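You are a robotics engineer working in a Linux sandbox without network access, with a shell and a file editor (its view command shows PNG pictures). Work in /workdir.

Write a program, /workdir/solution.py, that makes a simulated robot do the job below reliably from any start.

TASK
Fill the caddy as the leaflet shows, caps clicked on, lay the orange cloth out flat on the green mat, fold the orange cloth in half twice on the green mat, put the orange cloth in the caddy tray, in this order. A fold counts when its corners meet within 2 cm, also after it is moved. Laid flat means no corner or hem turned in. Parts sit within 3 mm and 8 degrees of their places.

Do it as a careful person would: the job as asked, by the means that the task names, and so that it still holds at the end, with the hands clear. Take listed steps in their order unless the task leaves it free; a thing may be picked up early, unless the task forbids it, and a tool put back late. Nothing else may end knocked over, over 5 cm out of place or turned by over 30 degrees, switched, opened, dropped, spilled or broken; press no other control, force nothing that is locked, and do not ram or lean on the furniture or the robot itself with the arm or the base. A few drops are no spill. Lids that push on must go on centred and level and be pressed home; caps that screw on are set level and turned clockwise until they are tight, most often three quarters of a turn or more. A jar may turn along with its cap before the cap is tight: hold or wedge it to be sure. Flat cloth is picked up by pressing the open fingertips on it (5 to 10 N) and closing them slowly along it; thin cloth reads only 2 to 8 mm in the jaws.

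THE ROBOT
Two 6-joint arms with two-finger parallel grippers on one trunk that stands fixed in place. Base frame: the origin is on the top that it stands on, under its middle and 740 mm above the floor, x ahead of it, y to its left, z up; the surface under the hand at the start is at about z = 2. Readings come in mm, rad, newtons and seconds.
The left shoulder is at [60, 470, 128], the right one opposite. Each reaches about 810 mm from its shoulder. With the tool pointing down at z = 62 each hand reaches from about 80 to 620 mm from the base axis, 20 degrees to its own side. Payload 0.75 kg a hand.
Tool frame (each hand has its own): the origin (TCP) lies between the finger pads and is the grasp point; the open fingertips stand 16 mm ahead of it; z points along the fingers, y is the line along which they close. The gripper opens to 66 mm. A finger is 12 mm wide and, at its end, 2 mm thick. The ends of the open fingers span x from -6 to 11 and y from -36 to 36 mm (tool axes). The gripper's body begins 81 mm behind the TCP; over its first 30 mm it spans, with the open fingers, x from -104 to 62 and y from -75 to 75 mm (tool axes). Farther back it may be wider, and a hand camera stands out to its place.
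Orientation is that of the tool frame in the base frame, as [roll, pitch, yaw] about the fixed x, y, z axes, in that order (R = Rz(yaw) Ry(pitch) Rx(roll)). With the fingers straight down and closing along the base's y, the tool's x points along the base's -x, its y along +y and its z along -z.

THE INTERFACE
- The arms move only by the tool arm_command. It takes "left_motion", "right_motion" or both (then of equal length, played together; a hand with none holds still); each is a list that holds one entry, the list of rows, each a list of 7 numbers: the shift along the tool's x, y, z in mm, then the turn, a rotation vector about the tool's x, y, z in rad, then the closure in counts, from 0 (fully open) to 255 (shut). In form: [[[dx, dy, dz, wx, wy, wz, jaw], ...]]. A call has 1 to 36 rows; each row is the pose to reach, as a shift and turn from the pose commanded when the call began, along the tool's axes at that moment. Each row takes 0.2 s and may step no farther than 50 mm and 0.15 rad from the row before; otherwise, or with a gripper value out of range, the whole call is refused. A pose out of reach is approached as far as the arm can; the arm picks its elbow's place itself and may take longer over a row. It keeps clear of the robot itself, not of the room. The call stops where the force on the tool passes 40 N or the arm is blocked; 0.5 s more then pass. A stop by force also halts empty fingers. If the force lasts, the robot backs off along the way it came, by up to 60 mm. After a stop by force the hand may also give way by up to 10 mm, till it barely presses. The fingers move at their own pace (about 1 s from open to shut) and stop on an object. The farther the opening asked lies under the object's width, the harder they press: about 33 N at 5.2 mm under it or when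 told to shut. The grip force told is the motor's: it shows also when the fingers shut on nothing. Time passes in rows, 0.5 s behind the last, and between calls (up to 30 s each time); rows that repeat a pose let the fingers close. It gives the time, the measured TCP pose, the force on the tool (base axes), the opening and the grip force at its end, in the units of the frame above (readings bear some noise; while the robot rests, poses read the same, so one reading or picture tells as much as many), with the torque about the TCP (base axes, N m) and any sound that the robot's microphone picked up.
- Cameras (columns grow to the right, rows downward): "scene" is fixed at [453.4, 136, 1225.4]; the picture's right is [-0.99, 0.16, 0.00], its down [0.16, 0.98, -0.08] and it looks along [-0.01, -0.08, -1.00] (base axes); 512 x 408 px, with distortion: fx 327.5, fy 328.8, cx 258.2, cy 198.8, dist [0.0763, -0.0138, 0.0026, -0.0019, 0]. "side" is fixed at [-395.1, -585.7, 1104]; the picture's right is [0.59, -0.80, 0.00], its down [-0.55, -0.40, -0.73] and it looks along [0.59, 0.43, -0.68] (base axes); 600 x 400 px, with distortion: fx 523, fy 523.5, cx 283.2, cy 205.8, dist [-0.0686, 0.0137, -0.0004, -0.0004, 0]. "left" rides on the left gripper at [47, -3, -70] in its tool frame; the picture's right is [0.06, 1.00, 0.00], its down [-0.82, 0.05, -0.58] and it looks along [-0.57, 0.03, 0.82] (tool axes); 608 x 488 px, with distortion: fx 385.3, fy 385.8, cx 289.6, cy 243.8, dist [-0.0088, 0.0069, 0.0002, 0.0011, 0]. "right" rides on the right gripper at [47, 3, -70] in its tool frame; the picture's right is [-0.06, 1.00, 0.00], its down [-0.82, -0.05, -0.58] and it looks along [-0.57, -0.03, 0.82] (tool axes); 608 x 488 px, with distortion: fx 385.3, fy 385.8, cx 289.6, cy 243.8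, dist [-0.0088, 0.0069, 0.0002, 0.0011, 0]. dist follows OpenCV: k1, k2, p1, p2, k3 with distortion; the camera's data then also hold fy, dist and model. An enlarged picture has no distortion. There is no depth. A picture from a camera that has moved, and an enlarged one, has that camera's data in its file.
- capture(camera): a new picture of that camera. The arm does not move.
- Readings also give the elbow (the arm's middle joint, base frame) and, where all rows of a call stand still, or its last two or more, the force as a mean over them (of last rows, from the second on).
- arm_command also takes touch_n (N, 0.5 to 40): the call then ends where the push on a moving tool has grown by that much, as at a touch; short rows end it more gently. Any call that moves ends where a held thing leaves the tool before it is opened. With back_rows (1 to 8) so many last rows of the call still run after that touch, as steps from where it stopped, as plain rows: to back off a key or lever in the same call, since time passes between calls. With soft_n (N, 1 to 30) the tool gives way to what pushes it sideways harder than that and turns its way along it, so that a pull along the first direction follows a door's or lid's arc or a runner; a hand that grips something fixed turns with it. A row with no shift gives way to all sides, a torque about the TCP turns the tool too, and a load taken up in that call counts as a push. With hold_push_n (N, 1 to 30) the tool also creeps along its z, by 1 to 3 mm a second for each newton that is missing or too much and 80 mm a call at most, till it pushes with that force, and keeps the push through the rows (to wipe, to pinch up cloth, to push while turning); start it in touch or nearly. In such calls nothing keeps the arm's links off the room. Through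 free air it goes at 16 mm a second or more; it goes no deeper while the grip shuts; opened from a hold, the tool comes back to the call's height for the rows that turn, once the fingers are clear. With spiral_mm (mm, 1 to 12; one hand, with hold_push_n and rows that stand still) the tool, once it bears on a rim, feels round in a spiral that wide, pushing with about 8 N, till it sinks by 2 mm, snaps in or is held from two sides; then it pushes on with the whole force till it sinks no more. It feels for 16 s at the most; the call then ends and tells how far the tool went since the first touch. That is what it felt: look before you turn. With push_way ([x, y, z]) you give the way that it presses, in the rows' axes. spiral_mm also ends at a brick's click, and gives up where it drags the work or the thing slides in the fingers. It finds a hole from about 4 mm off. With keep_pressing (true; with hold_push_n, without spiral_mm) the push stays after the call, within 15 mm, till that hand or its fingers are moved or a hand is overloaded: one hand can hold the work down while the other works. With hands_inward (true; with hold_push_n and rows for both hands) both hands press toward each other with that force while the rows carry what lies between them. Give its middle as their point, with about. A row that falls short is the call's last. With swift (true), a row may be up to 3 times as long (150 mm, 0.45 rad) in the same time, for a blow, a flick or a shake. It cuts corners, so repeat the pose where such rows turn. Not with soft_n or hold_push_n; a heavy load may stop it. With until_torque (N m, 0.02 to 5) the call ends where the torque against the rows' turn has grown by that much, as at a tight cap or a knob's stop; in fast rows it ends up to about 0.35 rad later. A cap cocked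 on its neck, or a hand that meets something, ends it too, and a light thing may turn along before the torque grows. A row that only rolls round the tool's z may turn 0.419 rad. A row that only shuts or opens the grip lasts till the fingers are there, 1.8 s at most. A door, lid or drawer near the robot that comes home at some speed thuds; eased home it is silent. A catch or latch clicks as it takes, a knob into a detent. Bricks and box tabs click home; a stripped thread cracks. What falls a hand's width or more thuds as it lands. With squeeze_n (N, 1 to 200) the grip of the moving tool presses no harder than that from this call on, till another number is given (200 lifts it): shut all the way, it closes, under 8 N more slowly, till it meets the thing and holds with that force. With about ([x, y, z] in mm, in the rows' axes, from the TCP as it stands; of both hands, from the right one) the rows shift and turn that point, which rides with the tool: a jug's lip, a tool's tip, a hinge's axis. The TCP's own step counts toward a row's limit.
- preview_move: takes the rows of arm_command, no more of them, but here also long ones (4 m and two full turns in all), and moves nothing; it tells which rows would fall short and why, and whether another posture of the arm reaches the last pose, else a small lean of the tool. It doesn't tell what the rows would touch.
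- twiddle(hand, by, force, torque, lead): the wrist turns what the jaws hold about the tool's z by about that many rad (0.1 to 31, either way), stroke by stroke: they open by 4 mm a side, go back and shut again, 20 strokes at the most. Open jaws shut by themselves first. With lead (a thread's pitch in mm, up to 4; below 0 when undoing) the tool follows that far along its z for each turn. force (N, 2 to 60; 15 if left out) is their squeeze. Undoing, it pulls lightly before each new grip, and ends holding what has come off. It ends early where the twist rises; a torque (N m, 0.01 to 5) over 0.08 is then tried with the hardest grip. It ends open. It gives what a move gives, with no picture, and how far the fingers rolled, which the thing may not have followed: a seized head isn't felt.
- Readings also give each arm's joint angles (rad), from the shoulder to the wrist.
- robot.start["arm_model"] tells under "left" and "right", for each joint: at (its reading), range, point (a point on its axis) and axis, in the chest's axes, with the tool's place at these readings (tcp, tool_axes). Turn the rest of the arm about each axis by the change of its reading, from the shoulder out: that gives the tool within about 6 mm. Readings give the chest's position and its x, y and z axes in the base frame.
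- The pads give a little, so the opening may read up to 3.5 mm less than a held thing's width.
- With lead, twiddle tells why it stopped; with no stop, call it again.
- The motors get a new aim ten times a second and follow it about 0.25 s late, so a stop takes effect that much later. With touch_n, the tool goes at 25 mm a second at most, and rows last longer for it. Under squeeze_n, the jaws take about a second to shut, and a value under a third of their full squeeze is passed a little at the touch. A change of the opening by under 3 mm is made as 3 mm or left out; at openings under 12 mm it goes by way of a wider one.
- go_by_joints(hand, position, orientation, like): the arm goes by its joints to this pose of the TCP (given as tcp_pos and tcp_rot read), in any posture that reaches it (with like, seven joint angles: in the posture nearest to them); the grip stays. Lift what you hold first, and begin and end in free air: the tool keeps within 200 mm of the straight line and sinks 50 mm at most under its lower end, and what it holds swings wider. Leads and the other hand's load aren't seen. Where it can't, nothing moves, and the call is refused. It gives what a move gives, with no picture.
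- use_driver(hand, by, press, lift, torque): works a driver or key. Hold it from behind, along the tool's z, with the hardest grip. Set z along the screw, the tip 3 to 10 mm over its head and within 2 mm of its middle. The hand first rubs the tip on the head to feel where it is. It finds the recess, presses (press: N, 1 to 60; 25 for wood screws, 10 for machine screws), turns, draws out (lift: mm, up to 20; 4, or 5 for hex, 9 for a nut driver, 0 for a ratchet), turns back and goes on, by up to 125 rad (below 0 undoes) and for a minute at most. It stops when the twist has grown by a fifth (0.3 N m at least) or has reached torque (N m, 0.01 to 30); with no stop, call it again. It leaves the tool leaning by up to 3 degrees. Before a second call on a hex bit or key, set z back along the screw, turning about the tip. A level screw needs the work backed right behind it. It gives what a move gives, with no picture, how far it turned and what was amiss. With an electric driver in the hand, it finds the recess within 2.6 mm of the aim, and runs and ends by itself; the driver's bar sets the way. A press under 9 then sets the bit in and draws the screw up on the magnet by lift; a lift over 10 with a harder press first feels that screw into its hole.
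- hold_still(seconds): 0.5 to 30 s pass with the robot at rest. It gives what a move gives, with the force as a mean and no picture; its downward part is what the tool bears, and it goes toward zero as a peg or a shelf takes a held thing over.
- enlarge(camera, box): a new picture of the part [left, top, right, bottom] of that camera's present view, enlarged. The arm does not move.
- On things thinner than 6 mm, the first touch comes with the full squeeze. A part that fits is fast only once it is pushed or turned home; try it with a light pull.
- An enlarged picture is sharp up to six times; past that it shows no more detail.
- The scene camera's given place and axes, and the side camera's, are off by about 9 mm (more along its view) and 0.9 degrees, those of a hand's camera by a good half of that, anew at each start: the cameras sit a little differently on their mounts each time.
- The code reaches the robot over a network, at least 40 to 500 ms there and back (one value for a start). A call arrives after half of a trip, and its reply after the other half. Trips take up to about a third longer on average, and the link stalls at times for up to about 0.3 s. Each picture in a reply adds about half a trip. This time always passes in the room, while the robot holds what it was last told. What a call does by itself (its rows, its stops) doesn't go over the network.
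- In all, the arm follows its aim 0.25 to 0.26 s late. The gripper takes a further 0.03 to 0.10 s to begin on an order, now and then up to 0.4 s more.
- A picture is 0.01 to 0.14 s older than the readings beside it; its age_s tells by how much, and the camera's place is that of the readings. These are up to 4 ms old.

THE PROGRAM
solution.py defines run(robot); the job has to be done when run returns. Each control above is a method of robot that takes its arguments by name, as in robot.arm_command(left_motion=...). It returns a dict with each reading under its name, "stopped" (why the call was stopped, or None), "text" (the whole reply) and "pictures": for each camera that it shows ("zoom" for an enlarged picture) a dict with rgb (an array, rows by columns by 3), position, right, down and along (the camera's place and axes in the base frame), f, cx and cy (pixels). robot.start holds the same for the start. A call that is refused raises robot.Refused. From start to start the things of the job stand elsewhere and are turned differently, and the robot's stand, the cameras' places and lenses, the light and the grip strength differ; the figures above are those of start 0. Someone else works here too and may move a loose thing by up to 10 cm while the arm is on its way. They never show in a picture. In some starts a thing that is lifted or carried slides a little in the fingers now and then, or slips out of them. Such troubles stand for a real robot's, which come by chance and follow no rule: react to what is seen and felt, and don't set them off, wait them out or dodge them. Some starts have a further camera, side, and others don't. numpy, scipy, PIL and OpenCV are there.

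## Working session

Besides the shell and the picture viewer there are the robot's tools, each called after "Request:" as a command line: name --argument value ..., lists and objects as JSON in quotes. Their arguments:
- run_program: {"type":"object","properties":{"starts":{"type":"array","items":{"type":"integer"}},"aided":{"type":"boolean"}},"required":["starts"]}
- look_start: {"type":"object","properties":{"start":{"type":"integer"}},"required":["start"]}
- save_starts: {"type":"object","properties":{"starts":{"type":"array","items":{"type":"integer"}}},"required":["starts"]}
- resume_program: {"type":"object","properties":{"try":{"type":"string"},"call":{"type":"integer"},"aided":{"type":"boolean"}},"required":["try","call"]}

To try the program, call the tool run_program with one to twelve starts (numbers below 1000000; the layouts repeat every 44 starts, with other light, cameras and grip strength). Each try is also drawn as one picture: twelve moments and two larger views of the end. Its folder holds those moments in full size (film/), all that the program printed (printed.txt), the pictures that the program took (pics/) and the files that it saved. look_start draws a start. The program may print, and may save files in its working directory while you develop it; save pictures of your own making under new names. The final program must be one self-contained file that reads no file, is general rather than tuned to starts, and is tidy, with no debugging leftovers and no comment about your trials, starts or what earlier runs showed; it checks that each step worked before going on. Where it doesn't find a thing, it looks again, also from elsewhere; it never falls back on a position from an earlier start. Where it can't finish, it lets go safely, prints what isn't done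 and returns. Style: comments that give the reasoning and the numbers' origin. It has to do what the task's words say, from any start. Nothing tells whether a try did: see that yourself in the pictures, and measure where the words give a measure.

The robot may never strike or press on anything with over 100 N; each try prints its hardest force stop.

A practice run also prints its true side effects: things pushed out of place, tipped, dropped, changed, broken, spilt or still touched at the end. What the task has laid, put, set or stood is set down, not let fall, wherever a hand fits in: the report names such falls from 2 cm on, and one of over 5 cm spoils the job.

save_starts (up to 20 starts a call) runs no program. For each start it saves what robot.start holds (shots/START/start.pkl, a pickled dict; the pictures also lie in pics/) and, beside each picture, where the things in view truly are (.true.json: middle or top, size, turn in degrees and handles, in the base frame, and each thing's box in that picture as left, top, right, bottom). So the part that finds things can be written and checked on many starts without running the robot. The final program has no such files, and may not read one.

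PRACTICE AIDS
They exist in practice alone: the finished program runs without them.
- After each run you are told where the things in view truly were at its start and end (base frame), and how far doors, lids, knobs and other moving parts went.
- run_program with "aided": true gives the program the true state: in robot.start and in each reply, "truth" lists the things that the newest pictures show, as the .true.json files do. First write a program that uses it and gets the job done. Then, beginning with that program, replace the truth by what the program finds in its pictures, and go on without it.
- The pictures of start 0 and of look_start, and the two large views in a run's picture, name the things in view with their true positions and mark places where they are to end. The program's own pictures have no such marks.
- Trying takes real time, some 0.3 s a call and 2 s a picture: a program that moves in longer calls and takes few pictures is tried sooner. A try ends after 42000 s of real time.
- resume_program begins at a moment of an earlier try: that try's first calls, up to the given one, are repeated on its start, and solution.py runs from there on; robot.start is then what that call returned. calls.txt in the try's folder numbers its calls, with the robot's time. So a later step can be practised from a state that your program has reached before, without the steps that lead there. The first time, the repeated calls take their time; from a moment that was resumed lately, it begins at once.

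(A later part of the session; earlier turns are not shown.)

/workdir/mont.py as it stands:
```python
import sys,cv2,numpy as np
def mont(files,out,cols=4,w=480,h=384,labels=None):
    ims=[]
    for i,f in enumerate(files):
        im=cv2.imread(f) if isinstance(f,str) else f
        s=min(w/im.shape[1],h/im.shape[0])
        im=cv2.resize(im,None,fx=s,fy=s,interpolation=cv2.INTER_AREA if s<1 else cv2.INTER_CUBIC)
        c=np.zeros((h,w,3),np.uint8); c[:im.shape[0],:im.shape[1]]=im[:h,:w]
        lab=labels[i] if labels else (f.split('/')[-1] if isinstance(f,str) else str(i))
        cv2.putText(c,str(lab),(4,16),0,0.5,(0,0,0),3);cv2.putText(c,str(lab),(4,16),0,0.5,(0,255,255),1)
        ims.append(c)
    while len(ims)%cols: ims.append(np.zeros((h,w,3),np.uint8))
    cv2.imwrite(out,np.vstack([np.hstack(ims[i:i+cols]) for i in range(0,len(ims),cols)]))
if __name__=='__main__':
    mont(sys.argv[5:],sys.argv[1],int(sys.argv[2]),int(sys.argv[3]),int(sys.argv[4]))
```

```bash
cd /workdir; cat src/b_sight.py; cat plan.py; cat off.py
```

```text
# ---------------------------------------------------------------------------
# Seeing: colours, the mat and the caddy as landmarks, and the arms' calibration on them.
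# ---------------------------------------------------------------------------

# Sizes as measured in pictures.  The caddy's own x runs from its tray to its row of wells.
MAT_HALF, MAT_TOP = np.array([175.0, 210.0]), 2.0
CADDY_HALF, CADDY_TOP, CADDY_FLOOR = np.array([131.0, 100.0]), 24.0, 4.0
TRAY_MIDDLE, TRAY_HALF = np.array([-31.0, 0.0, CADDY_FLOOR]), 96.0
WELLS = {1: (96.0, 68.0, 15.6), 2: (96.0, 14.0, 19.6), 3: (96.0, -34.0, 7.6), 4: (96.0, -72.0, 9.6)}
# The corner of each open fingertip that is nearest to the camera, in the tool's axes.
TIP_CORNERS = np.array([[8.0, -33.3, 16.0], [8.0, 33.3, 16.0]])
BRIGHTER, LESS_GREEN, LESS_SLATE = range(3)


def hsv(rgb):
    """Hue in degrees, saturation from 0 to 1 and value from 0 to 255, with the grain smoothed."""
    planes = cv2.cvtColor(cv2.GaussianBlur(rgb.astype(np.float32), (0, 0), 0.7), cv2.COLOR_RGB2HSV)
    return planes[..., 0], planes[..., 1], planes[..., 2]


def orange(rgb):
    hue, saturation, value = hsv(rgb)
    return (hue > 14) & (hue < 42) & (saturation > 0.45) & (value > 22)


def green(rgb):
    hue, saturation, value = hsv(rgb)
    return (hue > 105) & (hue < 168) & (saturation > 0.24) & (value > 45)


def foreign(rgb):
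    """Whatever is bright but neither the mat's green nor the blue of table and caddy."""
    hue, saturation, value = hsv(rgb)
    odd = (value > 75) & ((hue < 100) | (hue > 250) | (saturation < 0.09))
    return cv2.morphologyEx(odd.astype(np.uint8), cv2.MORPH_OPEN, np.ones((3, 3))) > 0


def grown(mask, pixels):
    return cv2.dilate(mask.astype(np.uint8), np.ones((2 * pixels + 1,) * 2, np.uint8)) > 0


def robot_mask(rgb):
    """The robot's fingers and links: near black, and reaching in from the picture's border."""
    smooth = cv2.GaussianBlur(rgb.astype(np.float32), (0, 0), 1.0)
    dark = (smooth.max(2) < 62) & (np.abs(smooth[..., 2] - smooth[..., 0]) < 12)
    labels = cv2.connectedComponents(cv2.morphologyEx(dark.astype(np.uint8), cv2.MORPH_OPEN, np.ones((7, 7))))[1]
    border = np.r_[labels[0], labels[-1], labels[:, 0], labels[:, -1]]
    return np.isin(labels, border[border > 0])


def straight_edge(first, last, outward, cue):
    """Rows of point, direction, outward normal and cue, one for every 6 mm of an edge."""
    first, last = np.array(first, float), np.array(last, float)
    count = int(length(last - first) / 6)
    points = first + (last - first) * ((np.arange(count) + 0.5) / count)[:, None]
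    return np.c_[points, np.tile(np.r_[unit(last - first), outward, cue], (count, 1))]


def round_edge(centre, radius, cue):
    outward = np.array([level(angle) for angle in np.linspace(0, 2 * np.pi, 28, endpoint=False)])
    return np.c_[centre + radius * outward, np.cross(Z, outward), outward, np.full(len(outward), cue)]


def sides(centre, half, inset):
    """A rectangle's sides, less its rounded corners, as (first, last, outward)."""
    for out, along in ((X, Y), (-X, Y), (Y, X), (-Y, X)):
        middle = centre + out * (np.abs(out[:2]) @ half)
        reach = along * (along[:2] @ half - inset)
        yield middle - reach, middle + reach, out


class Landmark:
    """A thing of known shape that lies on the table at place = (x, y, turn)."""

    def __init__(self, place):
        self.place = np.array(place, float)
        self.loose = 0.2

    @property
    def spread(self):
        """How far its true place may be from `place`."""
        return self.loose * np.array([1, 1, 1 / 200])

    @property
    def axes(self):
        return turn(Z * self.place[2])

    def world(self, points, place=None):
        place = self.place if place is None else place
        return np.asarray(points, float) @ turn(Z * place[2]).T + at_height(place, 0)

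    def world_edges(self, rows, place=None):
        return np.c_[self.world(rows[:, :3], place), rows[:, 3:6] @ self.axes.T, rows[:, 6:9] @ self.axes.T, rows[:, 9]]

    def own(self, points):
        return (np.asarray(points, float) - at_height(self.place, 0)) @ self.axes

    @staticmethod
    def outline(eye, half, top, cue):
        """Seen from outside, a side's outline is its foot; from inside, its top."""
        edges = []
        for first, last, out in sides(np.zeros(3), half, 12):
            rise = Z * top * ((eye - first) @ out < 0)
            edges.append(straight_edge(first + rise, last + rise, out, cue))
        return edges


class Mat(Landmark):
    def __init__(self, place, caddy):
        super().__init__(place)
        self.caddy = caddy

    def edges(self, eye):
        rows = np.vstack(self.outline(self.own(eye), MAT_HALF, MAT_TOP, LESS_GREEN))
        # The caddy hides an edge whose line of sight passes below its top.
        points = self.world(rows[:, :3])
        passing = self.caddy.own(points + (eye - points) * CADDY_TOP / eye[2])
        return rows[np.any(np.abs(passing[:, :2]) > CADDY_HALF + 3 + self.loose, 1)]


class Caddy(Landmark):
    def __init__(self, place):
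        super().__init__(place)
        self.empty = set(WELLS)

    def well(self, number):
        return self.world(at_height(WELLS[number], CADDY_TOP))

    def edges(self, eye):
        eye = self.own(eye)
        # The side next to the mat is left out: the mat's far stronger edge would be taken for it.
        edges = self.outline(eye, CADDY_HALF, CADDY_TOP, LESS_SLATE)[:3]
        edges += [round_edge(at_height(WELLS[n], CADDY_TOP), WELLS[n][2], BRIGHTER) for n in sorted(self.empty)]
        # A rim of the tray shows only against its own wall, which lies in shade.
        edges += [straight_edge(first, last, out, BRIGHTER)
                  for first, last, out in sides(at_height(TRAY_MIDDLE, CADDY_TOP), np.full(2, TRAY_HALF), 6)
                  if (eye - first) @ out < -17]
        return np.vstack(edges)


def cue_images(rgb):
    """One image for each kind of edge, each rising outward across such an edge by about 0.3."""
    r, g, b = np.moveaxis(cv2.GaussianBlur(rgb.astype(np.float32), (0, 0), 1.0), 2, 0)
    return np.array([(r + g + b) / 330, (b - g) / 60, (2 * g - r - b) / 60])


def edge_normals(camera, rows):
    pixels = camera.project(rows[:, :3])
    along = unit(camera.project(rows[:, :3] + 0.5 * rows[:, 3:6]) - pixels)
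    normals = along[:, ::-1] * [-1, 1]
    outward = camera.project(rows[:, :3] + 0.5 * rows[:, 6:9]) - pixels
    return pixels, normals * np.sign((outward * normals).sum(1))[:, None]


def find_edges(camera, cues, hidden, rows, reach):
    """For each edge row the steepest rise of its cue within `reach` pixels across it."""
    pixels, normals = edge_normals(camera, rows)
    steps = np.arange(-reach - 1, reach + 1.01, 0.5)
    spots = pixels[:, None] + steps[:, None] * normals[:, None]
    profiles = np.choose(rows[:, 9:10].astype(int), [sample(cue, spots) for cue in cues])
    covered = sample(hidden.astype(np.uint8), spots, 0)[:, 1:-1] > 0
    rises, steps = (profiles[:, 2:] - profiles[:, :-2]) * ~covered, steps[1:-1]
    best = np.argmax(np.sqrt(np.maximum(rises, 0)) * (1 - 0.5 * (steps / reach) ** 2), 1).clip(1, len(steps) - 2)
    before, peak, after = (rises[np.arange(len(best)), best + k] for k in (-1, 0, 1))
    shift = steps[best] + 0.5 * np.clip(0.5 * (before - after) / np.minimum(before - 2 * peak + after, -1e-6), -1, 1)
    shown = camera.sees(rows[:, :3]) & ~covered[:, len(steps) // 2]
    return shown, shown & (peak > 0.015) & (np.abs(shift) < reach - 0.5), pixels + shift[:, None] * normals, normals


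def best_turn(camera, cues, hidden, rows, span):
    """The turn of the camera, up to `span` about each axis, that lays the edges best on the picture."""
    slopes = np.array([[cv2.GaussianBlur(cv2.Sobel(cue, cv2.CV_32F, *d) * ~hidden, (0, 0), 3.0)
                        for d in ((1, 0), (0, 1))] for cue in cues])
    rows = rows[camera.sees(rows[:, :3], -60)][::2]
    if len(rows) == 0:
        return np.zeros(3)
    normals = edge_normals(camera, rows)[1]
    pans = np.arange(-span, span + 1e-6, 0.013)
    turns = np.array([(a, b, c) for a in pans for b in pans for c in np.arange(-span, span + 1e-6, 0.035)])
    turns[:, 2] -= turns[:, 2].mean()
    turned = np.einsum("tij,pi->tpj", Rotation.from_rotvec(turns).as_matrix(),
                       (rows[:, :3] - camera.position) @ camera.axes)
    pixels = camera.placed(np.zeros(3), np.eye(3)).project(turned).round().astype(int)
    inside = np.all((pixels >= 0) & (pixels < hidden.shape[::-1]), -1)
    column, row = np.moveaxis(pixels * inside[..., None], -1, 0)
    cue = rows[:, 9].astype(int)
    rise = slopes[cue, 0, row, column] * normals[:, 0] + slopes[cue, 1, row, column] * normals[:, 1]
    return camera.axes @ turns[np.argmax((rise.clip(-0.15, 0.15) * inside).sum(1))]


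def slopes(function, values, steps):
    """The function's derivatives by each of its values, as columns."""
    base = function(values)
    return np.array([(function(values + step * one) - base) / step for one, step in zip(np.eye(len(values)), steps)]).T


class Sighting:
    """A picture laid on the landmarks' edges, and what that tells of the camera's pose and their places.

    The camera may be turned by `span` and shifted by `slack` from where it is thought to be.
    """

    def __init__(self, camera, landmarks, span, slack):
        cues = cue_images(camera.rgb)
        hidden = grown(robot_mask(camera.rgb) | orange(camera.rgb), 5) | grown(foreign(camera.rgb), 3)
        own = [mark.edges(camera.position) for mark in landmarks]
        spread = np.r_[[slack] * 3, [span + 0.01] * 3, np.ravel([mark.spread for mark in landmarks])]

        def edges(change):
            return np.vstack([mark.world_edges(rows, mark.place + shift)
                              for mark, rows, shift in zip(landmarks, own, change[6:].reshape(-1, 3))])

        def misses(change):
            return ((camera.nudged(change).project(edges(change)[found, :3]) - pixels[found]) * normals[found]).sum(1)

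        change = np.zeros(len(spread))
        if span > 0.015:
            change[3:6] = best_turn(camera, cues, hidden, edges(change), span)
        for reach in (14, 10, 7, 4, 3) if span > 0.015 else (7, 4, 3):
            shown, found, pixels, normals = find_edges(camera.nudged(change), cues, hidden, edges(change), reach)
            # The weak pull toward what was expected settles whatever few edges leave open.
            change = least_squares(lambda c: np.r_[misses(c), c / spread], change, loss="soft_l1",
                                   f_scale=reach / 6, x_scale=spread).x
        found[found] = np.abs(misses(change)) < 1.0
        self.camera, self.change = camera.nudged(change), change
        self.places = np.ravel([mark.place for mark in landmarks]) + change[6:]
        self.count, self.share = found.sum(), found.sum() / max(1, shown.sum())
        self.good = self.count >= 50 and self.share >= 0.7
        self.debug = (edges(change), shown, found, pixels)
        if self.good:
            # The matches are boiled down to a few equations.  Neighbours err together, so each
            # counts as good to a pixel; and the arm's model fits any one pose to 0.3 mm and 1 mrad.
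            rows = np.linalg.qr(np.c_[slopes(misses, change, spread * 1e-3), misses(change)], mode="r")[:-1]
            wobble = rows[:, :6] * np.repeat([0.3, 0.001], 3)
            self.equations = np.linalg.solve(np.linalg.cholesky(np.eye(len(rows)) + wobble @ wobble.T), rows)


def find_tips(arm, pictures):
    """The open fingertips' corners in the picture; the brightest of several views hides the room."""
    image = np.max([cv2.GaussianBlur(rgb[..., 1].astype(np.float32), (0, 0), 0.8) for rgb in pictures], 0)
    lens = arm.lens.placed(*arm.mount)
    tips = []
    for corner, expected in zip(TIP_CORNERS, lens.project(TIP_CORNERS)):
        left, top = expected.round().astype(int) - 65
        window = image[top:top + 130, left:left + 130]
        dark, bright = np.percentile(window, [3, 70])
        labels = cv2.connectedComponents((window < dark + 0.4 * (bright - dark)).astype(np.uint8))[1]
        rows, columns = np.nonzero(labels == np.bincount(labels[-10:].ravel(), minlength=2)[1:].argmax() + 1)
        if len(rows) == 0:
            return None
        best = np.argmax(-np.sign(corner[1]) * columns - rows)
        tips.append([columns[best] + left, rows[best] + top])
    # The tips lie side by side and 66 mm apart, whatever the error of the mount.
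    apart = np.diff(lens.on_plane(tips, TIP_CORNERS[0, 2]), axis=0)[0]
    return np.array(tips, float) if abs(apart[0]) < 2 and abs(apart[1] - 66) < 12 else None


def calibrate(arms, landmarks, loose):
    """Fits the arms' errors to all their sightings, and the landmarks' places within `loose` mm."""
    size = len(ERROR_SPREAD)
    spread = np.r_[np.tile(ERROR_SPREAD, len(arms)), np.tile(loose * np.array([1, 1, 1 / 600]), len(landmarks))]
    expected = np.r_[np.zeros(size * len(arms)), np.ravel([mark.place for mark in landmarks])]
    for _ in range(6):
        places = np.ravel([mark.place for mark in landmarks])
        values = np.r_[np.ravel([arm.errors for arm in arms]), places]
        matrix, misses = [np.diag(1 / spread)], [(values - expected) / spread]
        for k, arm in enumerate(arms):
            for q, seen in arm.sightings:
                position, axes = arm.eye(arm.truly(q))
                miss = seen.equations @ np.r_[position - seen.camera.position, turn_of(axes @ seen.camera.axes.T),
                                              places - seen.places, 1]
                rows = np.zeros((len(miss), len(values)))
                rows[:, k * size:(k + 1) * size] = seen.equations[:, :6] @ arm.eye_slopes(q)
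                rows[:, -len(places):] = seen.equations[:, 6:-1]
                # A picture that disagrees with the others has locked on wrong edges: it counts less.
                weight = 1 / np.sqrt(1 + miss @ miss / 30)
                matrix.append(weight * rows)
                misses.append(weight * miss)
            if arm.tips is not None:
                def tip_misses(errors):
                    return (arm.lens.placed(*arm.true_mount(errors)).project(TIP_CORNERS) - arm.tips).ravel() / 2

                rows = np.zeros((4, len(values)))
                rows[:, k * size:(k + 1) * size] = slopes(tip_misses, arm.errors, ERROR_SPREAD * 1e-3)
                matrix.append(rows)
                misses.append(tip_misses(arm.errors))
        values = values - spread * np.linalg.lstsq(np.vstack(matrix) * spread, np.concatenate(misses), rcond=None)[0]
        for k, arm in enumerate(arms):
            arm.errors = values[k * size:(k + 1) * size]
        for mark, place in zip(landmarks, values[-len(places):].reshape(-1, 3)):
            mark.place = place


def plan_view(camera, image, place, half, cell, z):
    """An image as it lies on the plane at height z around a place; rows go along its x."""
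    x, y = (np.arange(-h, h + cell / 2, cell) for h in half)
    points = Landmark(place).world(np.stack(np.broadcast_arrays(x[:, None], y[None], z), -1))
    return sample(image.astype(np.float32), camera.project(points)) * camera.sees(points, 0), points


def find_rectangle(camera, evidence, half, z):
    """The place on the table where a rectangle of this size covers the most evidence, and its mean."""
    best = (-1.0, None)
    for angle in np.arange(-0.2, 0.201, 0.02):
        view, points = plan_view(camera, evidence, (400, 0, angle), (400, 700), 3.0, z)
        inner = cv2.blur(view, tuple(int(h * 2 / 3) for h in half[::-1]), borderType=cv2.BORDER_CONSTANT)
        cell = np.unravel_index(np.argmax(inner), inner.shape)
        if inner[cell] > best[0]:
            best = (inner[cell], np.r_[points[cell][:2], angle])
    return best


def blue(rgb):
    """The table or the caddy."""
    hue, saturation, value = hsv(rgb)
    return (hue > 185) & (hue < 245) & (saturation > 0.08) & (value > 40)


def find_mat(camera, caddy):
    share, place = find_rectangle(camera, 1.0 * green(camera.rgb) - blue(camera.rgb), MAT_HALF, MAT_TOP)
    return Mat(place, caddy) if share > 0.1 else None


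def find_caddy(camera):
    """The caddy is a darker, redder blue than the table."""
    hue, _, value = hsv(camera.rgb)
    bluish = blue(camera.rgb) & ~grown(robot_mask(camera.rgb), 2)
    if bluish.sum() < 500:
        return None
    slate = bluish & (hue > 211) & (value < 0.75 * np.percentile(value[bluish], 85))
    share, place = find_rectangle(camera, 2.0 * slate - bluish - green(camera.rgb), CADDY_HALF, CADDY_TOP / 2)
    return Caddy(place) if share > 0.3 else None
# plan.py RUNPREFIX starts... : plan views of saved outlines (o*.pkl) with true corners -> v/a.png
from off import *
from mont import mont
def cams_of(d):
    out=[]
    for c in d['cams']:
        k=Camera.__new__(Camera); k.__dict__.update(c); out.append(k)
    return out
def ortho(cam,mid,half=215,cell=1.,z=3):
    n=int(2*half/cell); g=np.indices((n,n))*cell; P=np.stack([mid[0]+half-g[0],mid[1]+half-g[1],np.full((n,n),z)],-1); u=cam.project(P).astype(np.float32)
    return cv2.remap(cam.rgb[...,::-1],u[...,0],u[...,1],cv2.INTER_LINEAR),(lambda p:(int((mid[1]+half-p[1])/cell),int((mid[0]+half-p[0])/cell)))
def show(f,half=215):
    d=pickle.load(open(f,'rb')); cams=cams_of(d); o=Outline(cams,d['around']); mid=(o.rim.max(0)+o.rim.min(0))/2
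    k=int(np.argmax([(c&o.mask).sum() for c in o.covered])); im,px=ortho(cams[k],mid,half)
    for p in o.rim[::5]: cv2.circle(im,px(p),0,(255,255,255))
    for i,c in enumerate(d['C']): cv2.circle(im,px(c),4,(255,0,0),1); cv2.putText(im,str(i),px(c+[4,-4,0]),0,.5,(255,0,0),2)
    for a,b in d['marks']: cv2.circle(im,px(a),9,(0,0,255),2)
    return im
if __name__=='__main__':
    ims=[];lab=[]; cols=int(os.environ.get('COLS',6)); skip=int(os.environ.get('SKIP',1))
    for s in sys.argv[2:]:
        fs=sorted(glob.glob(f'runs/{sys.argv[1]}_start{s}/o*.pkl'))[skip:skip+cols]
        ims+=[show(f) for f in fs]+[np.zeros((9,9,3),np.uint8)]*(cols-len(fs)); lab+=[f'{s} {f[-7:-4]}' for f in fs]+['']*(cols-len(fs))
    w=int(os.environ.get('W',270)); mont(ims,'v/a.png',cols,w,w,lab)
# offline helpers
import pickle,glob,sys,time,json,os
exec(''.join(open(f).read() for f in sorted(glob.glob('/workdir/src/[a-z]_*.py'))))
np.set_printoptions(suppress=True,linewidth=200,precision=1)
def pic(f):
    d=json.load(open(f[:-4]+'.json')); d['rgb']=cv2.imread(f)[...,::-1].copy(); return d
class Fake:
    def __init__(s,run):
        st=int(run.split('start')[1]); s.start=pickle.load(open(f'/workdir/shots/{st%44}/start.pkl','rb')); s.log=pickle.load(open(run+'/log.pkl','rb'))
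        s.files=[f for f in sorted(glob.glob(run+'/pics/*.png')) if not os.path.basename(f).startswith('000_')]
        T=json.load(open(f'/workdir/shots/{st%44}/pics/000_scene.true.json')); T=T['things'] if isinstance(T,dict) else T
        s.my=[t for t in T if t['name']=='green mat'][0]['top'][1]
    def shots(s):
        last=s.start; k=0
        for n,l in enumerate(s.log):
            if l['call'] in('capture','enlarge'):
                yield n+1,l['kw']['camera'],l['call'],s.files[k],last,l; k+=1
            else: last=l
def overlay(seen):
    im=seen.camera.rgb[...,::-1].copy(); E,shown,found,px=seen.debug
    for u,s,f in zip(seen.camera.project(E[:,:3]),shown,found):
        if s: cv2.circle(im,tuple((u*8).astype(int).tolist()),8,(0,255,255) if f else (0,0,255),-1,cv2.LINE_AA,3)
    return im
def replay(run,upto=33,verbose=False):
    F=Fake(run); rig=Rig(F); pics={'left':[],'right':[]}; o=[]
    for n,cam,call,f,last,l in F.shots():
        if cam not in pics or call!='capture' or n>upto: continue
        arm=getattr(rig,cam); arm.read(last); c=Camera(pic(f)); arm.read_camera(c); c=c.placed(*arm.eye(arm.pose)); pics[cam].append(c.rgb)
        if not rig.mat:
            rig.caddy=find_caddy(c); seen=Sighting(c,[rig.caddy],0.1,25); rig.mat=find_mat(seen.camera, rig.caddy); rig.mat.loose=8.
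        if cam=='right': rig.mat.loose=.5
        if len(pics[cam])==7: arm.tips=find_tips(arm,pics[cam])
        k=len(arm.sightings); rig.learn_from(arm,c)
        if len(arm.sightings)>k:
            s=arm.sightings[-1][1]; d=s.change[:3]+np.cross(s.change[3:6],arm.pose[0]-s.camera.position); o.append(f'{length(d):.1f}/{s.share:.2f}'.replace('/0.','/.').replace('/1.00',''))
        else: o.append('X')
    rig.surveyed=True
    if verbose: print(run[5:],' '.join(o),'\n    mat',(rig.mat.place-[374,F.my,0])*[1,1,57.3],'rel',rig.mat.own(at_height(rig.caddy.place,0))[:2],((rig.caddy.place[2]-rig.mat.place[2])*57.3).round(2))
    return F,rig
```

Request:
run_program --starts '[0,1,2,3,4,5]' --aided true

```text
start 0: the program ran to its end; ended at 152 s after 97 calls; force stops 0; side effects: ck cloth is still touched; picture: runs/013_start0/film.png
truly, at the start (base frame, mm): screen spray middle [521.0, 206.0, 45.0], turned 75.0 degrees; putty pot middle [591.0, 72.0, 22.0], turned -143.0 degrees; red dust brush middle [535.0, 291.0, 39.0], turned -65.0 degrees; yellow swab tube middle [617.0, 315.0, 35.0], turned 80.0 degrees; teal spray cap middle [651.0, 364.0, 13.0], turned 139.0 degrees; purple pot cap middle [592.0, 159.0, 5.0], turned -45.0 degrees; black tube cap middle [646.0, 234.0, 7.0], turned 14.0 degrees; orange cloth middle [360.0, -372.0, 21.0], its own corners [[334.0, -402.0, 1.0], [409.0, -458.0, 1.0], [375.0, -459.0, 14.0], [321.0, -250.0, 1.0]], 24% lying open; green mat top [374.0, -40.0, 2.0], turned -90.0 degrees; caddy tray top [306.0, 280.0, 4.0], turned -90.0 degrees; test charger middle [345.0, 795.0, 19.0], turned -90.0 degrees; yellow mended phone middle [467.0, 755.0, 77.0], turned -90.0 degrees; green mended phone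 middle [467.0, 675.0, 77.0], turned -90.0 degrees; blue mended phone middle [467.0, 835.0, 77.0], turned -90.0 degrees; charging lead plug middle [282.0, 602.0, 4.0], turned 0.0 degrees; charging lead plug middle [324.0, 602.0, 4.0], turned 0.0 degrees
truly, at the end (base frame, mm): screen spray middle [521.0, 206.0, 45.0], turned 75.0 degrees; putty pot middle [591.0, 72.0, 22.0], turned -143.0 degrees; red dust brush middle [535.0, 291.0, 39.0], turned -65.0 degrees; yellow swab tube middle [617.0, 315.0, 35.0], turned 80.0 degrees; teal spray cap middle [651.0, 364.0, 13.0], turned 139.0 degrees; purple pot cap middle [592.0, 159.0, 5.0], turned -45.0 degrees; black tube cap middle [646.0, 234.0, 7.0], turned 14.0 degrees; orange cloth middle [337.0, 19.0, 4.0], its own corners [[467.0, 160.0, 3.0], [472.0, -87.0, 3.0], [217.0, -128.0, 3.0], [199.0, 144.0, 4.0]], 94% lying open; green mat top [374.0, -40.0, 2.0], turned -90.0 degrees; caddy tray top [306.0, 280.0, 4.0], turned -90.0 degrees; care caddy middle [337.0, 280.0, 12.0], turned -90.0 degrees; caddy leaflet middle [646.0, -275.0, 133.0], turned -90.0 degrees; white charging lead middle [381.0, 494.0, 2.0]; white charging lead middle [303.0, 494.0, 2.0]; white charging lead middle [225.0, 494.0, 2.0]

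start 1: the program ran to its end; ended at 239 s after 166 calls; force stops 0; side effects: none; picture: runs/013_start1/film.png
truly, at the start (base frame, mm): screen spray middle [573.0, 208.0, 45.0], turned 158.0 degrees; putty pot middle [521.0, 387.0, 22.0], turned 178.0 degrees; red dust brush middle [519.0, 222.0, 39.0], turned -114.0 degrees; yellow swab tube middle [658.0, 302.0, 35.0], turned -37.0 degrees; teal spray cap middle [674.0, 208.0, 13.0], turned -160.0 degrees; purple pot cap middle [593.0, 134.0, 5.0], turned -78.0 degrees; black tube cap middle [538.0, 263.0, 7.0], turned -82.0 degrees; orange cloth middle [294.0, -382.0, 20.0], its own corners [[275.0, -410.0, 1.0], [361.0, -463.0, 1.0], [296.0, -453.0, 14.0], [293.0, -292.0, 1.0]], 20% lying open; green mat top [374.0, -40.0, 2.0], turned -90.0 degrees; caddy tray top [306.0, 280.0, 4.0], turned -90.0 degrees; test charger middle [345.0, 795.0, 19.0], turned -90.0 degrees; yellow mended phone middle [467.0, 755.0, 77.0], turned -90.0 degrees; green mended phone middle [467.0, 675.0, 77.0], turned -90.0 degrees; blue mended phone middle [467.0, 835.0, 77.0], turned -90.0 degrees; charging lead plug middle [324.0, 602.0, 4.0], turned 0.0 degrees; charging lead plug middle [282.0, 602.0, 4.0], turned 0.0 degrees
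truly, at the end (base frame, mm): screen spray middle [573.0, 208.0, 45.0], turned 158.0 degrees; putty pot middle [521.0, 387.0, 22.0], turned 178.0 degrees; red dust brush middle [519.0, 222.0, 39.0], turned -114.0 degrees; yellow swab tube middle [658.0, 302.0, 35.0], turned -37.0 degrees; teal spray cap middle [674.0, 208.0, 13.0], turned -160.0 degrees; purple pot cap middle [593.0, 134.0, 5.0], turned -78.0 degrees; black tube cap middle [538.0, 263.0, 7.0], turned -82.0 degrees; orange cloth middle [346.0, 4.0, 4.0], its own corners [[224.0, -151.0, 3.0], [227.0, 101.0, 6.0], [460.0, 156.0, 5.0], [487.0, -91.0, 3.0]], 94% lying open; green mat top [374.0, -40.0, 2.0], turned -90.0 degrees; caddy tray top [306.0, 280.0, 4.0], turned -90.0 degrees; care caddy middle [337.0, 280.0, 12.0], turned -90.0 degrees; white charging lead middle [225.0, 494.0, 2.0]; white charging lead middle [303.0, 494.0, 2.0]; white charging lead middle [381.0, 494.0, 2.0]; caddy leaflet middle [646.0, -285.0, 133.0], turned -90.0 degrees

start 2: the program ran to its end; ended at 235 s after 137 calls; force stops 0; side effects: none; picture: runs/013_start2/film.png
truly, at the start (base frame, mm): screen spray middle [657.0, 304.0, 45.0], turned -129.0 degrees; putty pot middle [499.0, 484.0, 22.0], turned -152.0 degrees; red dust brush middle [663.0, 216.0, 39.0], turned -74.0 degrees; yellow swab tube middle [504.0, 308.0, 35.0], turned -109.0 degrees; teal spray cap middle [672.0, 74.0, 13.0], turned -77.0 degrees; purple pot cap middle [609.0, 366.0, 5.0], turned -14.0 degrees; black tube cap middle [547.0, 377.0, 7.0], turned -16.0 degrees; orange cloth middle [294.0, -376.0, 21.0], its own corners [[261.0, -414.0, 1.0], [331.0, -473.0, 1.0], [273.0, -443.0, 45.0], [328.0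, -278.0, 1.0]], 22% lying open; green mat top [374.0, -40.0, 2.0], turned -90.0 degrees; caddy tray top [306.0, 280.0, 4.0], turned -90.0 degrees; yellow mended phone middle [467.0, 755.0, 77.0], turned -90.0 degrees; green mended phone middle [467.0, 675.0, 77.0], turned -90.0 degrees; test charger middle [345.0, 795.0, 19.0], turned -90.0 degrees; blue mended phone middle [467.0, 835.0, 77.0], turned -90.0 degrees; black mended phone middle [467.0, 595.0, 77.0], turned -90.0 degrees; charging lead plug middle [324.0, 602.0, 4.0], turned 0.0 degrees
truly, at the end (base frame, mm): screen spray middle [657.0, 304.0, 45.0], turned -129.0 degrees; putty pot middle [499.0, 484.0, 22.0], turned -152.0 degrees; red dust brush middle [663.0, 216.0, 39.0], turned -74.0 degrees; yellow swab tube middle [504.0, 308.0, 35.0], turned -109.0 degrees; teal spray cap middle [672.0, 74.0, 13.0], turned -77.0 degrees; purple pot cap middle [609.0, 366.0, 5.0], turned -14.0 degrees; black tube cap middle [547.0, 377.0, 7.0], turned -16.0 degrees; orange cloth middle [275.0, 70.0, 9.0], its own corners [[175.0, 76.0, 2.0], [247.0, 136.0, 3.0], [249.0, 112.0, 11.0], [277.0, 91.0, 30.0]], 26% lying open; green mat top [374.0, -40.0, 2.0], turned -90.0 degrees; caddy tray top [306.0, 280.0, 4.0], turned -90.0 degrees; care caddy middle [337.0, 280.0, 12.0], turned -90.0 degrees

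start 3: the program ran to its end; ended at 288 s after 168 calls; force stops 0; side effects: none; picture: runs/013_start3/film.png
truly, at the start (base frame, mm): screen spray middle [657.0, 239.0, 45.0], turned -93.0 degrees; putty pot middle [585.0, 358.0, 22.0], turned 84.0 degrees; red dust brush middle [504.0, 371.0, 39.0], turned -60.0 degrees; yellow swab tube middle [523.0, 313.0, 35.0], turned -42.0 degrees; teal spray cap middle [686.0, 397.0, 13.0], turned -120.0 degrees; purple pot cap middle [633.0, 92.0, 5.0], turned -174.0 degrees; black tube cap middle [713.0, 249.0, 7.0], turned 69.0 degrees; orange cloth middle [344.0, -389.0, 18.0], its own corners [[312.0, -400.0, 1.0], [357.0, -495.0, 4.0], [304.0, -448.0, 12.0], [396.0, -293.0, 1.0]], 24% lying open; green mat top [374.0, -40.0, 2.0], turned -90.0 degrees; caddy tray top [306.0, 280.0, 4.0], turned -90.0 degrees; test charger middle [345.0, 795.0, 19.0], turned -90.0 degrees; yellow mended phone middle [467.0, 755.0, 77.0], turned -90.0 degrees; blue mended phone middle [467.0, 835.0, 77.0], turned -90.0 degrees; green mended phone middle [467.0, 675.0, 77.0], turned -90.0 degrees; charging lead plug middle [282.0, 602.0, 4.0], turned 0.0 degrees; charging lead plug middle [324.0, 602.0, 4.0], turned 0.0 degrees
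truly, at the end (base frame, mm): screen spray middle [657.0, 239.0, 45.0], turned -93.0 degrees; putty pot middle [585.0, 358.0, 22.0], turned 84.0 degrees; red dust brush middle [504.0, 371.0, 39.0], turned -60.0 degrees; yellow swab tube middle [523.0, 313.0, 35.0], turned -42.0 degrees; teal spray cap middle [686.0, 397.0, 13.0], turned -120.0 degrees; purple pot cap middle [633.0, 92.0, 5.0], turned -174.0 degrees; black tube cap middle [713.0, 249.0, 7.0], turned 69.0 degrees; orange cloth middle [351.0, 10.0, 4.0], its own corners [[477.0, 152.0, 3.0], [471.0, -101.0, 3.0], [217.0, -131.0, 3.0], [214.0, 129.0, 4.0]], 96% lying open; green mat top [374.0, -40.0, 2.0], turned -90.0 degrees; caddy tray top [306.0, 282.0, 4.0], turned -91.0 degrees; care caddy middle [337.0, 282.0, 12.0], turned -91.0 degrees; white charging lead middle [225.0, 494.0, 2.0]; white charging lead middle [303.0, 494.0, 2.0]; white charging lead middle [381.0, 494.0, 2.0]; caddy leaflet middle [649.0, -278.0, 133.0], turned -90.0 degrees

start 4: the program ran to its end; ended at 204 s after 112 calls; force stops 0; side effects: ck cloth is still touched; picture: runs/013_start4/film.png
truly, at the start (base frame, mm): screen spray middle [591.0, 235.0, 45.0], turned 178.0 degrees; putty pot middle [669.0, 275.0, 22.0], turned -3.0 degrees; red dust brush middle [560.0, 317.0, 39.0], turned -81.0 degrees; yellow swab tube middle [461.0, 411.0, 35.0], turned 150.0 degrees; teal spray cap middle [656.0, -19.0, 13.0], turned -50.0 degrees; purple pot cap middle [680.0, 442.0, 5.0], turned -62.0 degrees; black tube cap middle [689.0, 157.0, 7.0], turned 75.0 degrees; orange cloth middle [283.0, -396.0, 15.0], its own corners [[262.0, -416.0, 1.0], [351.0, -465.0, 1.0], [293.0, -464.0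, 33.0], [276.0, -298.0, 1.0]], 21% lying open; green mat top [374.0, -40.0, 2.0], turned -90.0 degrees; caddy tray top [306.0, 280.0, 4.0], turned -90.0 degrees; yellow mended phone middle [467.0, 755.0, 77.0], turned -90.0 degrees; green mended phone middle [467.0, 675.0, 77.0], turned -90.0 degrees; test charger middle [345.0, 795.0, 19.0], turned -90.0 degrees; blue mended phone middle [467.0, 835.0, 77.0], turned -90.0 degrees; black mended phone middle [467.0, 595.0, 77.0], turned -90.0 degrees; charging lead plug middle [324.0, 602.0, 4.0], turned 0.0 degrees
truly, at the end (base frame, mm): screen spray middle [591.0, 235.0, 45.0], turned 178.0 degrees; putty pot middle [669.0, 275.0, 22.0], turned -3.0 degrees; red dust brush middle [560.0, 317.0, 39.0], turned -81.0 degrees; yellow swab tube middle [461.0, 411.0, 35.0], turned 150.0 degrees; teal spray cap middle [656.0, -19.0, 13.0], turned -50.0 degrees; purple pot cap middle [680.0, 442.0, 5.0], turned -62.0 degrees; black tube cap middle [689.0, 157.0, 7.0], turned 75.0 degrees; orange cloth middle [359.0, -4.0, 3.0], its own corners [[216.0, 131.0, 4.0], [229.0, -147.0, 4.0], [491.0, -109.0, 14.0], [493.0, 130.0, 7.0]], 95% lying open; green mat top [374.0, -40.0, 2.0], turned -90.0 degrees; caddy tray top [306.0, 280.0, 4.0], turned -90.0 degrees; care caddy middle [337.0, 280.0, 12.0], turned -90.0 degrees; caddy leaflet middle [646.0, -285.0, 133.0], turned -90.0 degrees; white charging lead middle [381.0, 494.0, 2.0]; white charging lead middle [303.0, 494.0, 2.0]

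start 5: the program ran to its end; ended at 285 s after 181 calls; force stops 0; side effects: none; picture: runs/013_start5/film.png
truly, at the start (base frame, mm): screen spray middle [532.0, 505.0, 45.0], turned -39.0 degrees; putty pot middle [546.0, 335.0, 22.0], turned -46.0 degrees; red dust brush middle [575.0, 276.0, 39.0], turned -83.0 degrees; yellow swab tube middle [516.0, 231.0, 35.0], turned 42.0 degrees; teal spray cap middle [621.0, 288.0, 13.0], turned -82.0 degrees; purple pot cap middle [640.0, 168.0, 5.0], turned 141.0 degrees; black tube cap middle [624.0, 67.0, 7.0], turned 113.0 degrees; orange cloth middle [403.0, -366.0, 23.0], its own corners [[360.0, -384.0, 1.0], [413.0, -471.0, 1.0], [366.0, -425.0, 32.0], [434.0, -295.0, 1.0]], 20% lying open; green mat top [374.0, -40.0, 2.0], turned -90.0 degrees; caddy tray top [306.0, 280.0, 4.0], turned -90.0 degrees; care caddy middle [337.0, 280.0, 12.0], turned -90.0 degrees; white charging lead middle [381.0, 494.0, 2.0]; white charging lead middle [303.0, 494.0, 2.0]; caddy leaflet middle [646.0, -285.0, 133.0], turned -90.0 degrees; white charging lead middle [225.0, 494.0, 2.0]; black mended phone middle [467.0, 595.0, 77.0], turned -90.0 degrees
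truly, at the end (base frame, mm): screen spray middle [532.0, 505.0, 45.0], turned -39.0 degrees; putty pot middle [546.0, 335.0, 22.0], turned -46.0 degrees; red dust brush middle [575.0, 276.0, 39.0], turned -83.0 degrees; yellow swab tube middle [516.0, 231.0, 35.0], turned 42.0 degrees; teal spray cap middle [621.0, 288.0, 13.0], turned -82.0 degrees; purple pot cap middle [640.0, 168.0, 5.0], turned 141.0 degrees; black tube cap middle [624.0, 67.0, 7.0], turned 113.0 degrees; orange cloth middle [289.0, 62.0, 12.0], its own corners [[219.0, 54.0, 25.0], [237.0, 114.0, 3.0], [243.0, 89.0, 6.0], [330.0, 11.0, 29.0]], 20% lying open; green mat top [374.0, -40.0, 2.0], turned -90.0 degrees; caddy tray top [306.0, 280.0, 4.0], turned -90.0 degrees; care caddy middle [337.0, 280.0, 12.0], turned -90.0 degrees
```

```bash
cd /workdir; for s in 0 1 2 3 4 5; do echo "== $s"; grep -E "round|PAIR|SINGLE|SETBACK|fold|smooth|VARIANT|Error|Setback|FLAT" runs/013_start$s/out.txt | cut -c1-170; done; grep -h gbj runs/013_start[01]/out.txt | head; python3 plan.py 013 0 1 2 3 4 5
```

```text
== 0
  CLOTH round 0 area 17828 [[327, -400, 1], [402, -456, 1], [368, -457, 14], [314, -248, 1]] 0.24 66.0
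  SINGLE [ 315. -250.    3.]
  CLOTH round 1 area 34782 [[337, -90, 7], [400, -207, 4], [275, -133, 3], [315, 121, 3]] 0.46 34.0
  PAIR [316. 121.   3.] [ 269. -129.    3.] adj True D 254.37963754986365 score 600.8282241674713
  CLOTH round 2 area 67959 [[455, 152, 3], [475, -121, 3], [226, -114, 3], [214, 136, 4]] 0.9 25.0
FLAT sides [241.5 273.7 249.1 250.3]
  CLOTH smooth1 [[446, 155, 3], [467, -107, 3], [215, -102, 3], [198, 156, 3]] 0.88 16.0
  CLOTH smooth2 area 71796 [[456, 169, 3], [464, -108, 3], [204, -122, 4], [192, 146, 5]] 0.96 15.0
VARIANT 0.7 0 10
    folds(rig,w,o,var)
  File "solution.py", line 1246, in folds
    w.fold(pp,[NL-FL+20*w.mat.axes[:,0],NR-FR+20*w.mat.axes[:,0]],tilt,force,height)
  File "solution.py", line 1120, in fold
    raise Setback("the pinch missed the cloth")
<run_path>.Setback: the pinch missed the cloth
== 1
  CLOTH round 0 area 13274 [[272, -413, 1], [358, -467, 1], [293, -456, 14], [291, -295, 1]] 0.2 63.0
  SINGLE [ 357. -465.    3.]
  CLOTH round 1 area 29515 [[399, -109, 8], [354, 96, 3], [382, -101, 3], [266, -193, 3]] 0.42 33.0
  PAIR [315.  96.   3.] [ 263. -190.    3.] adj False D 290.68883707497264 score 310.360378780086
  CLOTH round 2 area 34545 [[396, -8, 12], [254, 129, 9], [419, 39, 3], [242, -147, 3]] 0.47 26.0
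  PAIR [418.  40.   3.] [ 241. -144.    3.] adj True D 255.31353273964936 score 573.2422623399063
  SETBACK the pinch missed the cloth
  CLOTH round 3 area 32249 [[360, -35, 16], [255, 131, 8], [419, 41, 3], [275, -117, 3]] 0.45 27.0
  PAIR [417.  43.   3.] [232. 154.   3.] adj False D 215.74522010927612 score 330.50226086249074
  SETBACK the pinch missed the cloth
  CLOTH round 4 area 31895 [[377, -16, 17], [257, 137, 5], [408, 65, 3], [276, -119, 3]] 0.44 27.0
  PAIR [ 259. -123.    3.] [406.  66.   3.] adj False D 239.43683927081898 score 318.7898158156381
  CLOTH round 5 area 59619 [[274, -149, 3], [252, 118, 3], [473, 129, 11], [501, -85, 3]] 0.79 33.0
  PAIR [ 276. -146.    3.] [254. 118.   3.] adj True D 264.9150807334305 score 609.0048910190637
  CLOTH round 6 area 72107 [[217, -138, 3], [219, 136, 3], [477, 139, 3], [472, -97, 3]] 0.95 18.0
  PAIR [220. 134.   3.] [ 217. -137.    3.] adj True D 271.01660465735307 score 634.4006503054184
  CLOTH round 7 area 69022 [[216, -142, 3], [229, 105, 3], [472, 143, 3], [468, -93, 3]] 0.91 19.0
  PAIR [231. 104.   3.] [ 216. -141.    3.] adj True D 245.45875417267155 score 603.9395072444852
== 2
  CLOTH round 0 area 13354 [[259, -413, 1], [329, -472, 1], [271, -442, 45], [326, -277, 1]] 0.22 52.0
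  SINGLE [ 325. -470.    3.]
  CLOTH round 1 area 33215 [[286, -74, 4], [360, 89, 5], [442, -40, 3], [278, -157, 6]] 0.46 31.0
  PAIR [331. 137.   3.] [ 229. -106.    3.] adj False D 263.53937087274073 score 263.9821173428254
  CLOTH round 2 area 40407 [[285, -87, 7], [258, 108, 3], [413, 64, 3], [269, -169, 6]] 0.55 36.0
  PAIR [ 271. -167.    3.] [410.  64.   3.] adj True D 269.59599403551977 score 551.4761400031147
  CLOTH round 3 area 70252 [[225, -134, 3], [242, 139, 3], [495, 130, 3], [489, -140, 3]] 0.94 17.0
FLAT sides [264.1 273.6 253.2 270.1]
  CLOTH smooth1 [[226, -124, 3], [235, 142, 3], [503, 119, 3], [498, -147, 3]] 0.93 10.0
  CLOTH smooth2 area 72141 [[220, -135, 3], [233, 135, 3], [510, 132, 3], [488, -143, 3]] 0.95 10.0
VARIANT 0 0 10
  CLOTH fold1 [[228, -138, 3], [244, 138, 3], [256, 122, 7], [249, -129, 7]] 0.45 17.0
  CLOTH fold2 [[172, 77, 2], [243, 137, 3], [245, 113, 11], [274, 92, 30]] 0.26 34.0
== 3
  CLOTH round 0 area 17954 [[316, -405, 1], [360, -500, 4], [308, -453, 12], [401, -299, 1]] 0.24 47.0
  SINGLE [ 360. -500.    3.]
  CLOTH round 1 area 33392 [[321, -95, 17], [363, 72, 14], [352, -69, 3], [352, -187, 6]] 0.45 33.0
  PAIR [315.  94.   3.] [ 352. -185.    3.] adj False D 281.44271175498574 score 275.6472460128178
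  CLOTH round 2 area 43825 [[251, -41, 11], [294, 132, 3], [470, -23, 3], [228, -141, 6]] 0.59 28.0
  PAIR [469. -21.   3.] [296. 137.   3.] adj True D 234.29255216502295 score 542.2995444241295
  CLOTH round 3 area 68427 [[258, 176, 1], [479, 134, 3], [496, -113, 3], [228, -78, 6]] 0.91 21.0
  PAIR [260. 179.   3.] [228. -75.   3.] adj True D 256.00781238079435 score 555.2972017377041
  SETBACK the pinch missed the cloth
  CLOTH round 4 area 61535 [[247, 140, 3], [480, 133, 3], [481, -115, 3], [225, -53, 4]] 0.82 28.0
  PAIR [ 483. -115.    3.] [225. -50.   3.] adj True D 266.0620228442985 score 601.6715453827534
  CLOTH round 5 area 72805 [[510, 119, 3], [470, -126, 3], [217, -134, 4], [263, 123, 3]] 0.96 17.0
  PAIR [262. 121.   3.] [ 218. -133.    3.] adj True D 257.78285435614214 score 591.4033983856388
  CLOTH round 6 area 70182 [[447, 167, 3], [475, -87, 3], [224, -147, 3], [225, 107, 3]] 0.92 18.0
  PAIR [478. -89.   3.] [448. 167.   3.] adj True D 257.75181861628056 score 598.572587057893
  CLOTH round 7 area 72380 [[503, 133, 3], [486, -125, 3], [239, -149, 3], [241, 120, 11]] 0.96 13.0
  PAIR [ 239. -146.    3.] [243. 118.   3.] adj True D 264.030301291348 score 563.8951009491452
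== 4
  CLOTH round 0 area 15909 [[268, -417, 1], [357, -466, 1], [299, -465, 33], [282, -299, 1]] 0.21 52.0
  SINGLE [ 283. -299.    3.]
  CLOTH round 1 area 29372 [[322, -102, 3], [373, -180, 32], [409, -115, 3], [350, 129, 3]] 0.4 39.0
  PAIR [ 409. -110.    3.] [349. 128.   3.] adj True D 245.446531855718 score 590.3290451534656
  SETBACK the pinch missed the cloth
  CLOTH round 2 area 28952 [[322, -101, 3], [373, -181, 32], [408, -118, 5], [365, 110, 4]] 0.4 42.0
  PAIR [ 409. -113.    3.] [364. 109.   3.] adj True D 226.51490017215204 score 564.3117206265409
  CLOTH round 3 area 73842 [[229, 133, 5], [237, -141, 14], [505, -138, 3], [499, 134, 5]] 0.97 14.0
FLAT sides [270.  274.3 268.2 272.1]
  CLOTH smooth1 [[228, 134, 4], [240, -128, 13], [510, -143, 3], [490, 128, 5]] 0.9 13.0
  CLOTH smooth2 area 76185 [[222, 131, 4], [227, -146, 5], [504, -140, 3], [499, 135, 6]] 1.0 8.0
VARIANT 0.3 5 5
    folds(rig,w,o,var)
  File "solution.py", line 1246, in folds
    w.fold(pp,[NL-FL+20*w.mat.axes[:,0],NR-FR+20*w.mat.axes[:,0]],tilt,force,height)
  File "solution.py", line 1120, in fold
    raise Setback("the pinch missed the cloth")
<run_path>.Setback: the pinch missed the cloth
== 5
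  CLOTH round 0 area 14153 [[361, -380, 1], [415, -467, 1], [368, -421, 32], [434, -290, 1]] 0.2 53.0
  SINGLE [ 412. -466.    3.]
  CLOTH round 1 area 29023 [[297, -114, 3], [355, 71, 30], [333, -101, 17], [325, -199, 3]] 0.38 33.0
  PAIR [313.  76.   3.] [ 325. -197.    3.] adj False D 273.26360899322106 score 347.04544287737633
  CLOTH round 2 area 35879 [[370, 35, 3], [251, 142, 5], [450, -23, 3], [212, -123, 3]] 0.49 35.0
  PAIR [449. -21.   3.] [ 212. -123.    3.] adj True D 258.0174412709342 score 577.3348209969494
  SETBACK the cloth is not where it was
  CLOTH round 3 area 35491 [[370, 35, 3], [251, 142, 5], [450, -23, 3], [212, -123, 3]] 0.49 35.0
  PAIR [449. -20.   3.] [ 213. -122.    3.] adj True D 257.0992026436488 score 576.1655557659095
  CLOTH round 4 area 60566 [[300, -128, 4], [215, 65, 3], [460, 105, 3], [489, -137, 3]] 0.8 29.0
  PAIR [ 500. -137.    3.] [469. 115.   3.] adj False D 253.899586451022 score 372.06810490759295
  CLOTH round 5 area 61220 [[275, -112, 3], [259, 95, 3], [508, 111, 3], [484, -117, 3]] 0.81 24.0
  PAIR [ 484. -115.    3.] [514. 104.   3.] adj True D 221.04524423746375 score 544.1001039527346
  CLOTH round 6 area 69031 [[251, -164, 3], [223, 101, 3], [494, 136, 3], [481, -132, 5]] 0.92 24.0
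FLAT sides [231.8 266.2 273.9 268.5]
  CLOTH smooth1 [[246, -168, 3], [219, 108, 3], [492, 132, 3], [481, -132, 5]] 0.94 23.0
  CLOTH smooth2 area 71830 [[247, -160, 3], [226, 112, 3], [498, 138, 3], [496, -135, 5]] 0.96 20.0
VARIANT 0 0 10
  CLOTH fold1 [[251, -160, 3], [230, 116, 3], [243, 98, 6], [422, -37, 5]] 0.49 26.0
  CLOTH fold2 [[214, 56, 25], [232, 116, 3], [238, 91, 6], [326, 14, 29]] 0.2 36.0
  #2 t=1.7 gbj left [ -0.3  -0.3 -12.7] None
  #3 t=2.6 gbj right [-0.3 -0.6 -8.6] None
  #2 t=1.6 gbj left [ -0.   -0.5 -12. ] None
  #3 t=2.3 gbj right [-0.4 -1.2 -8.1] None
  #79 t=114.1 gbj left [ -3.6   0.3 -11.8] None
  #80 t=114.9 gbj right [-2.6 -1.5 -8.3] None
  #94 t=134.3 gbj left [-1.9 -0.2 -5.5] None
  #95 t=135.1 gbj right [ -2.9  -1.7 -11.8] None
```

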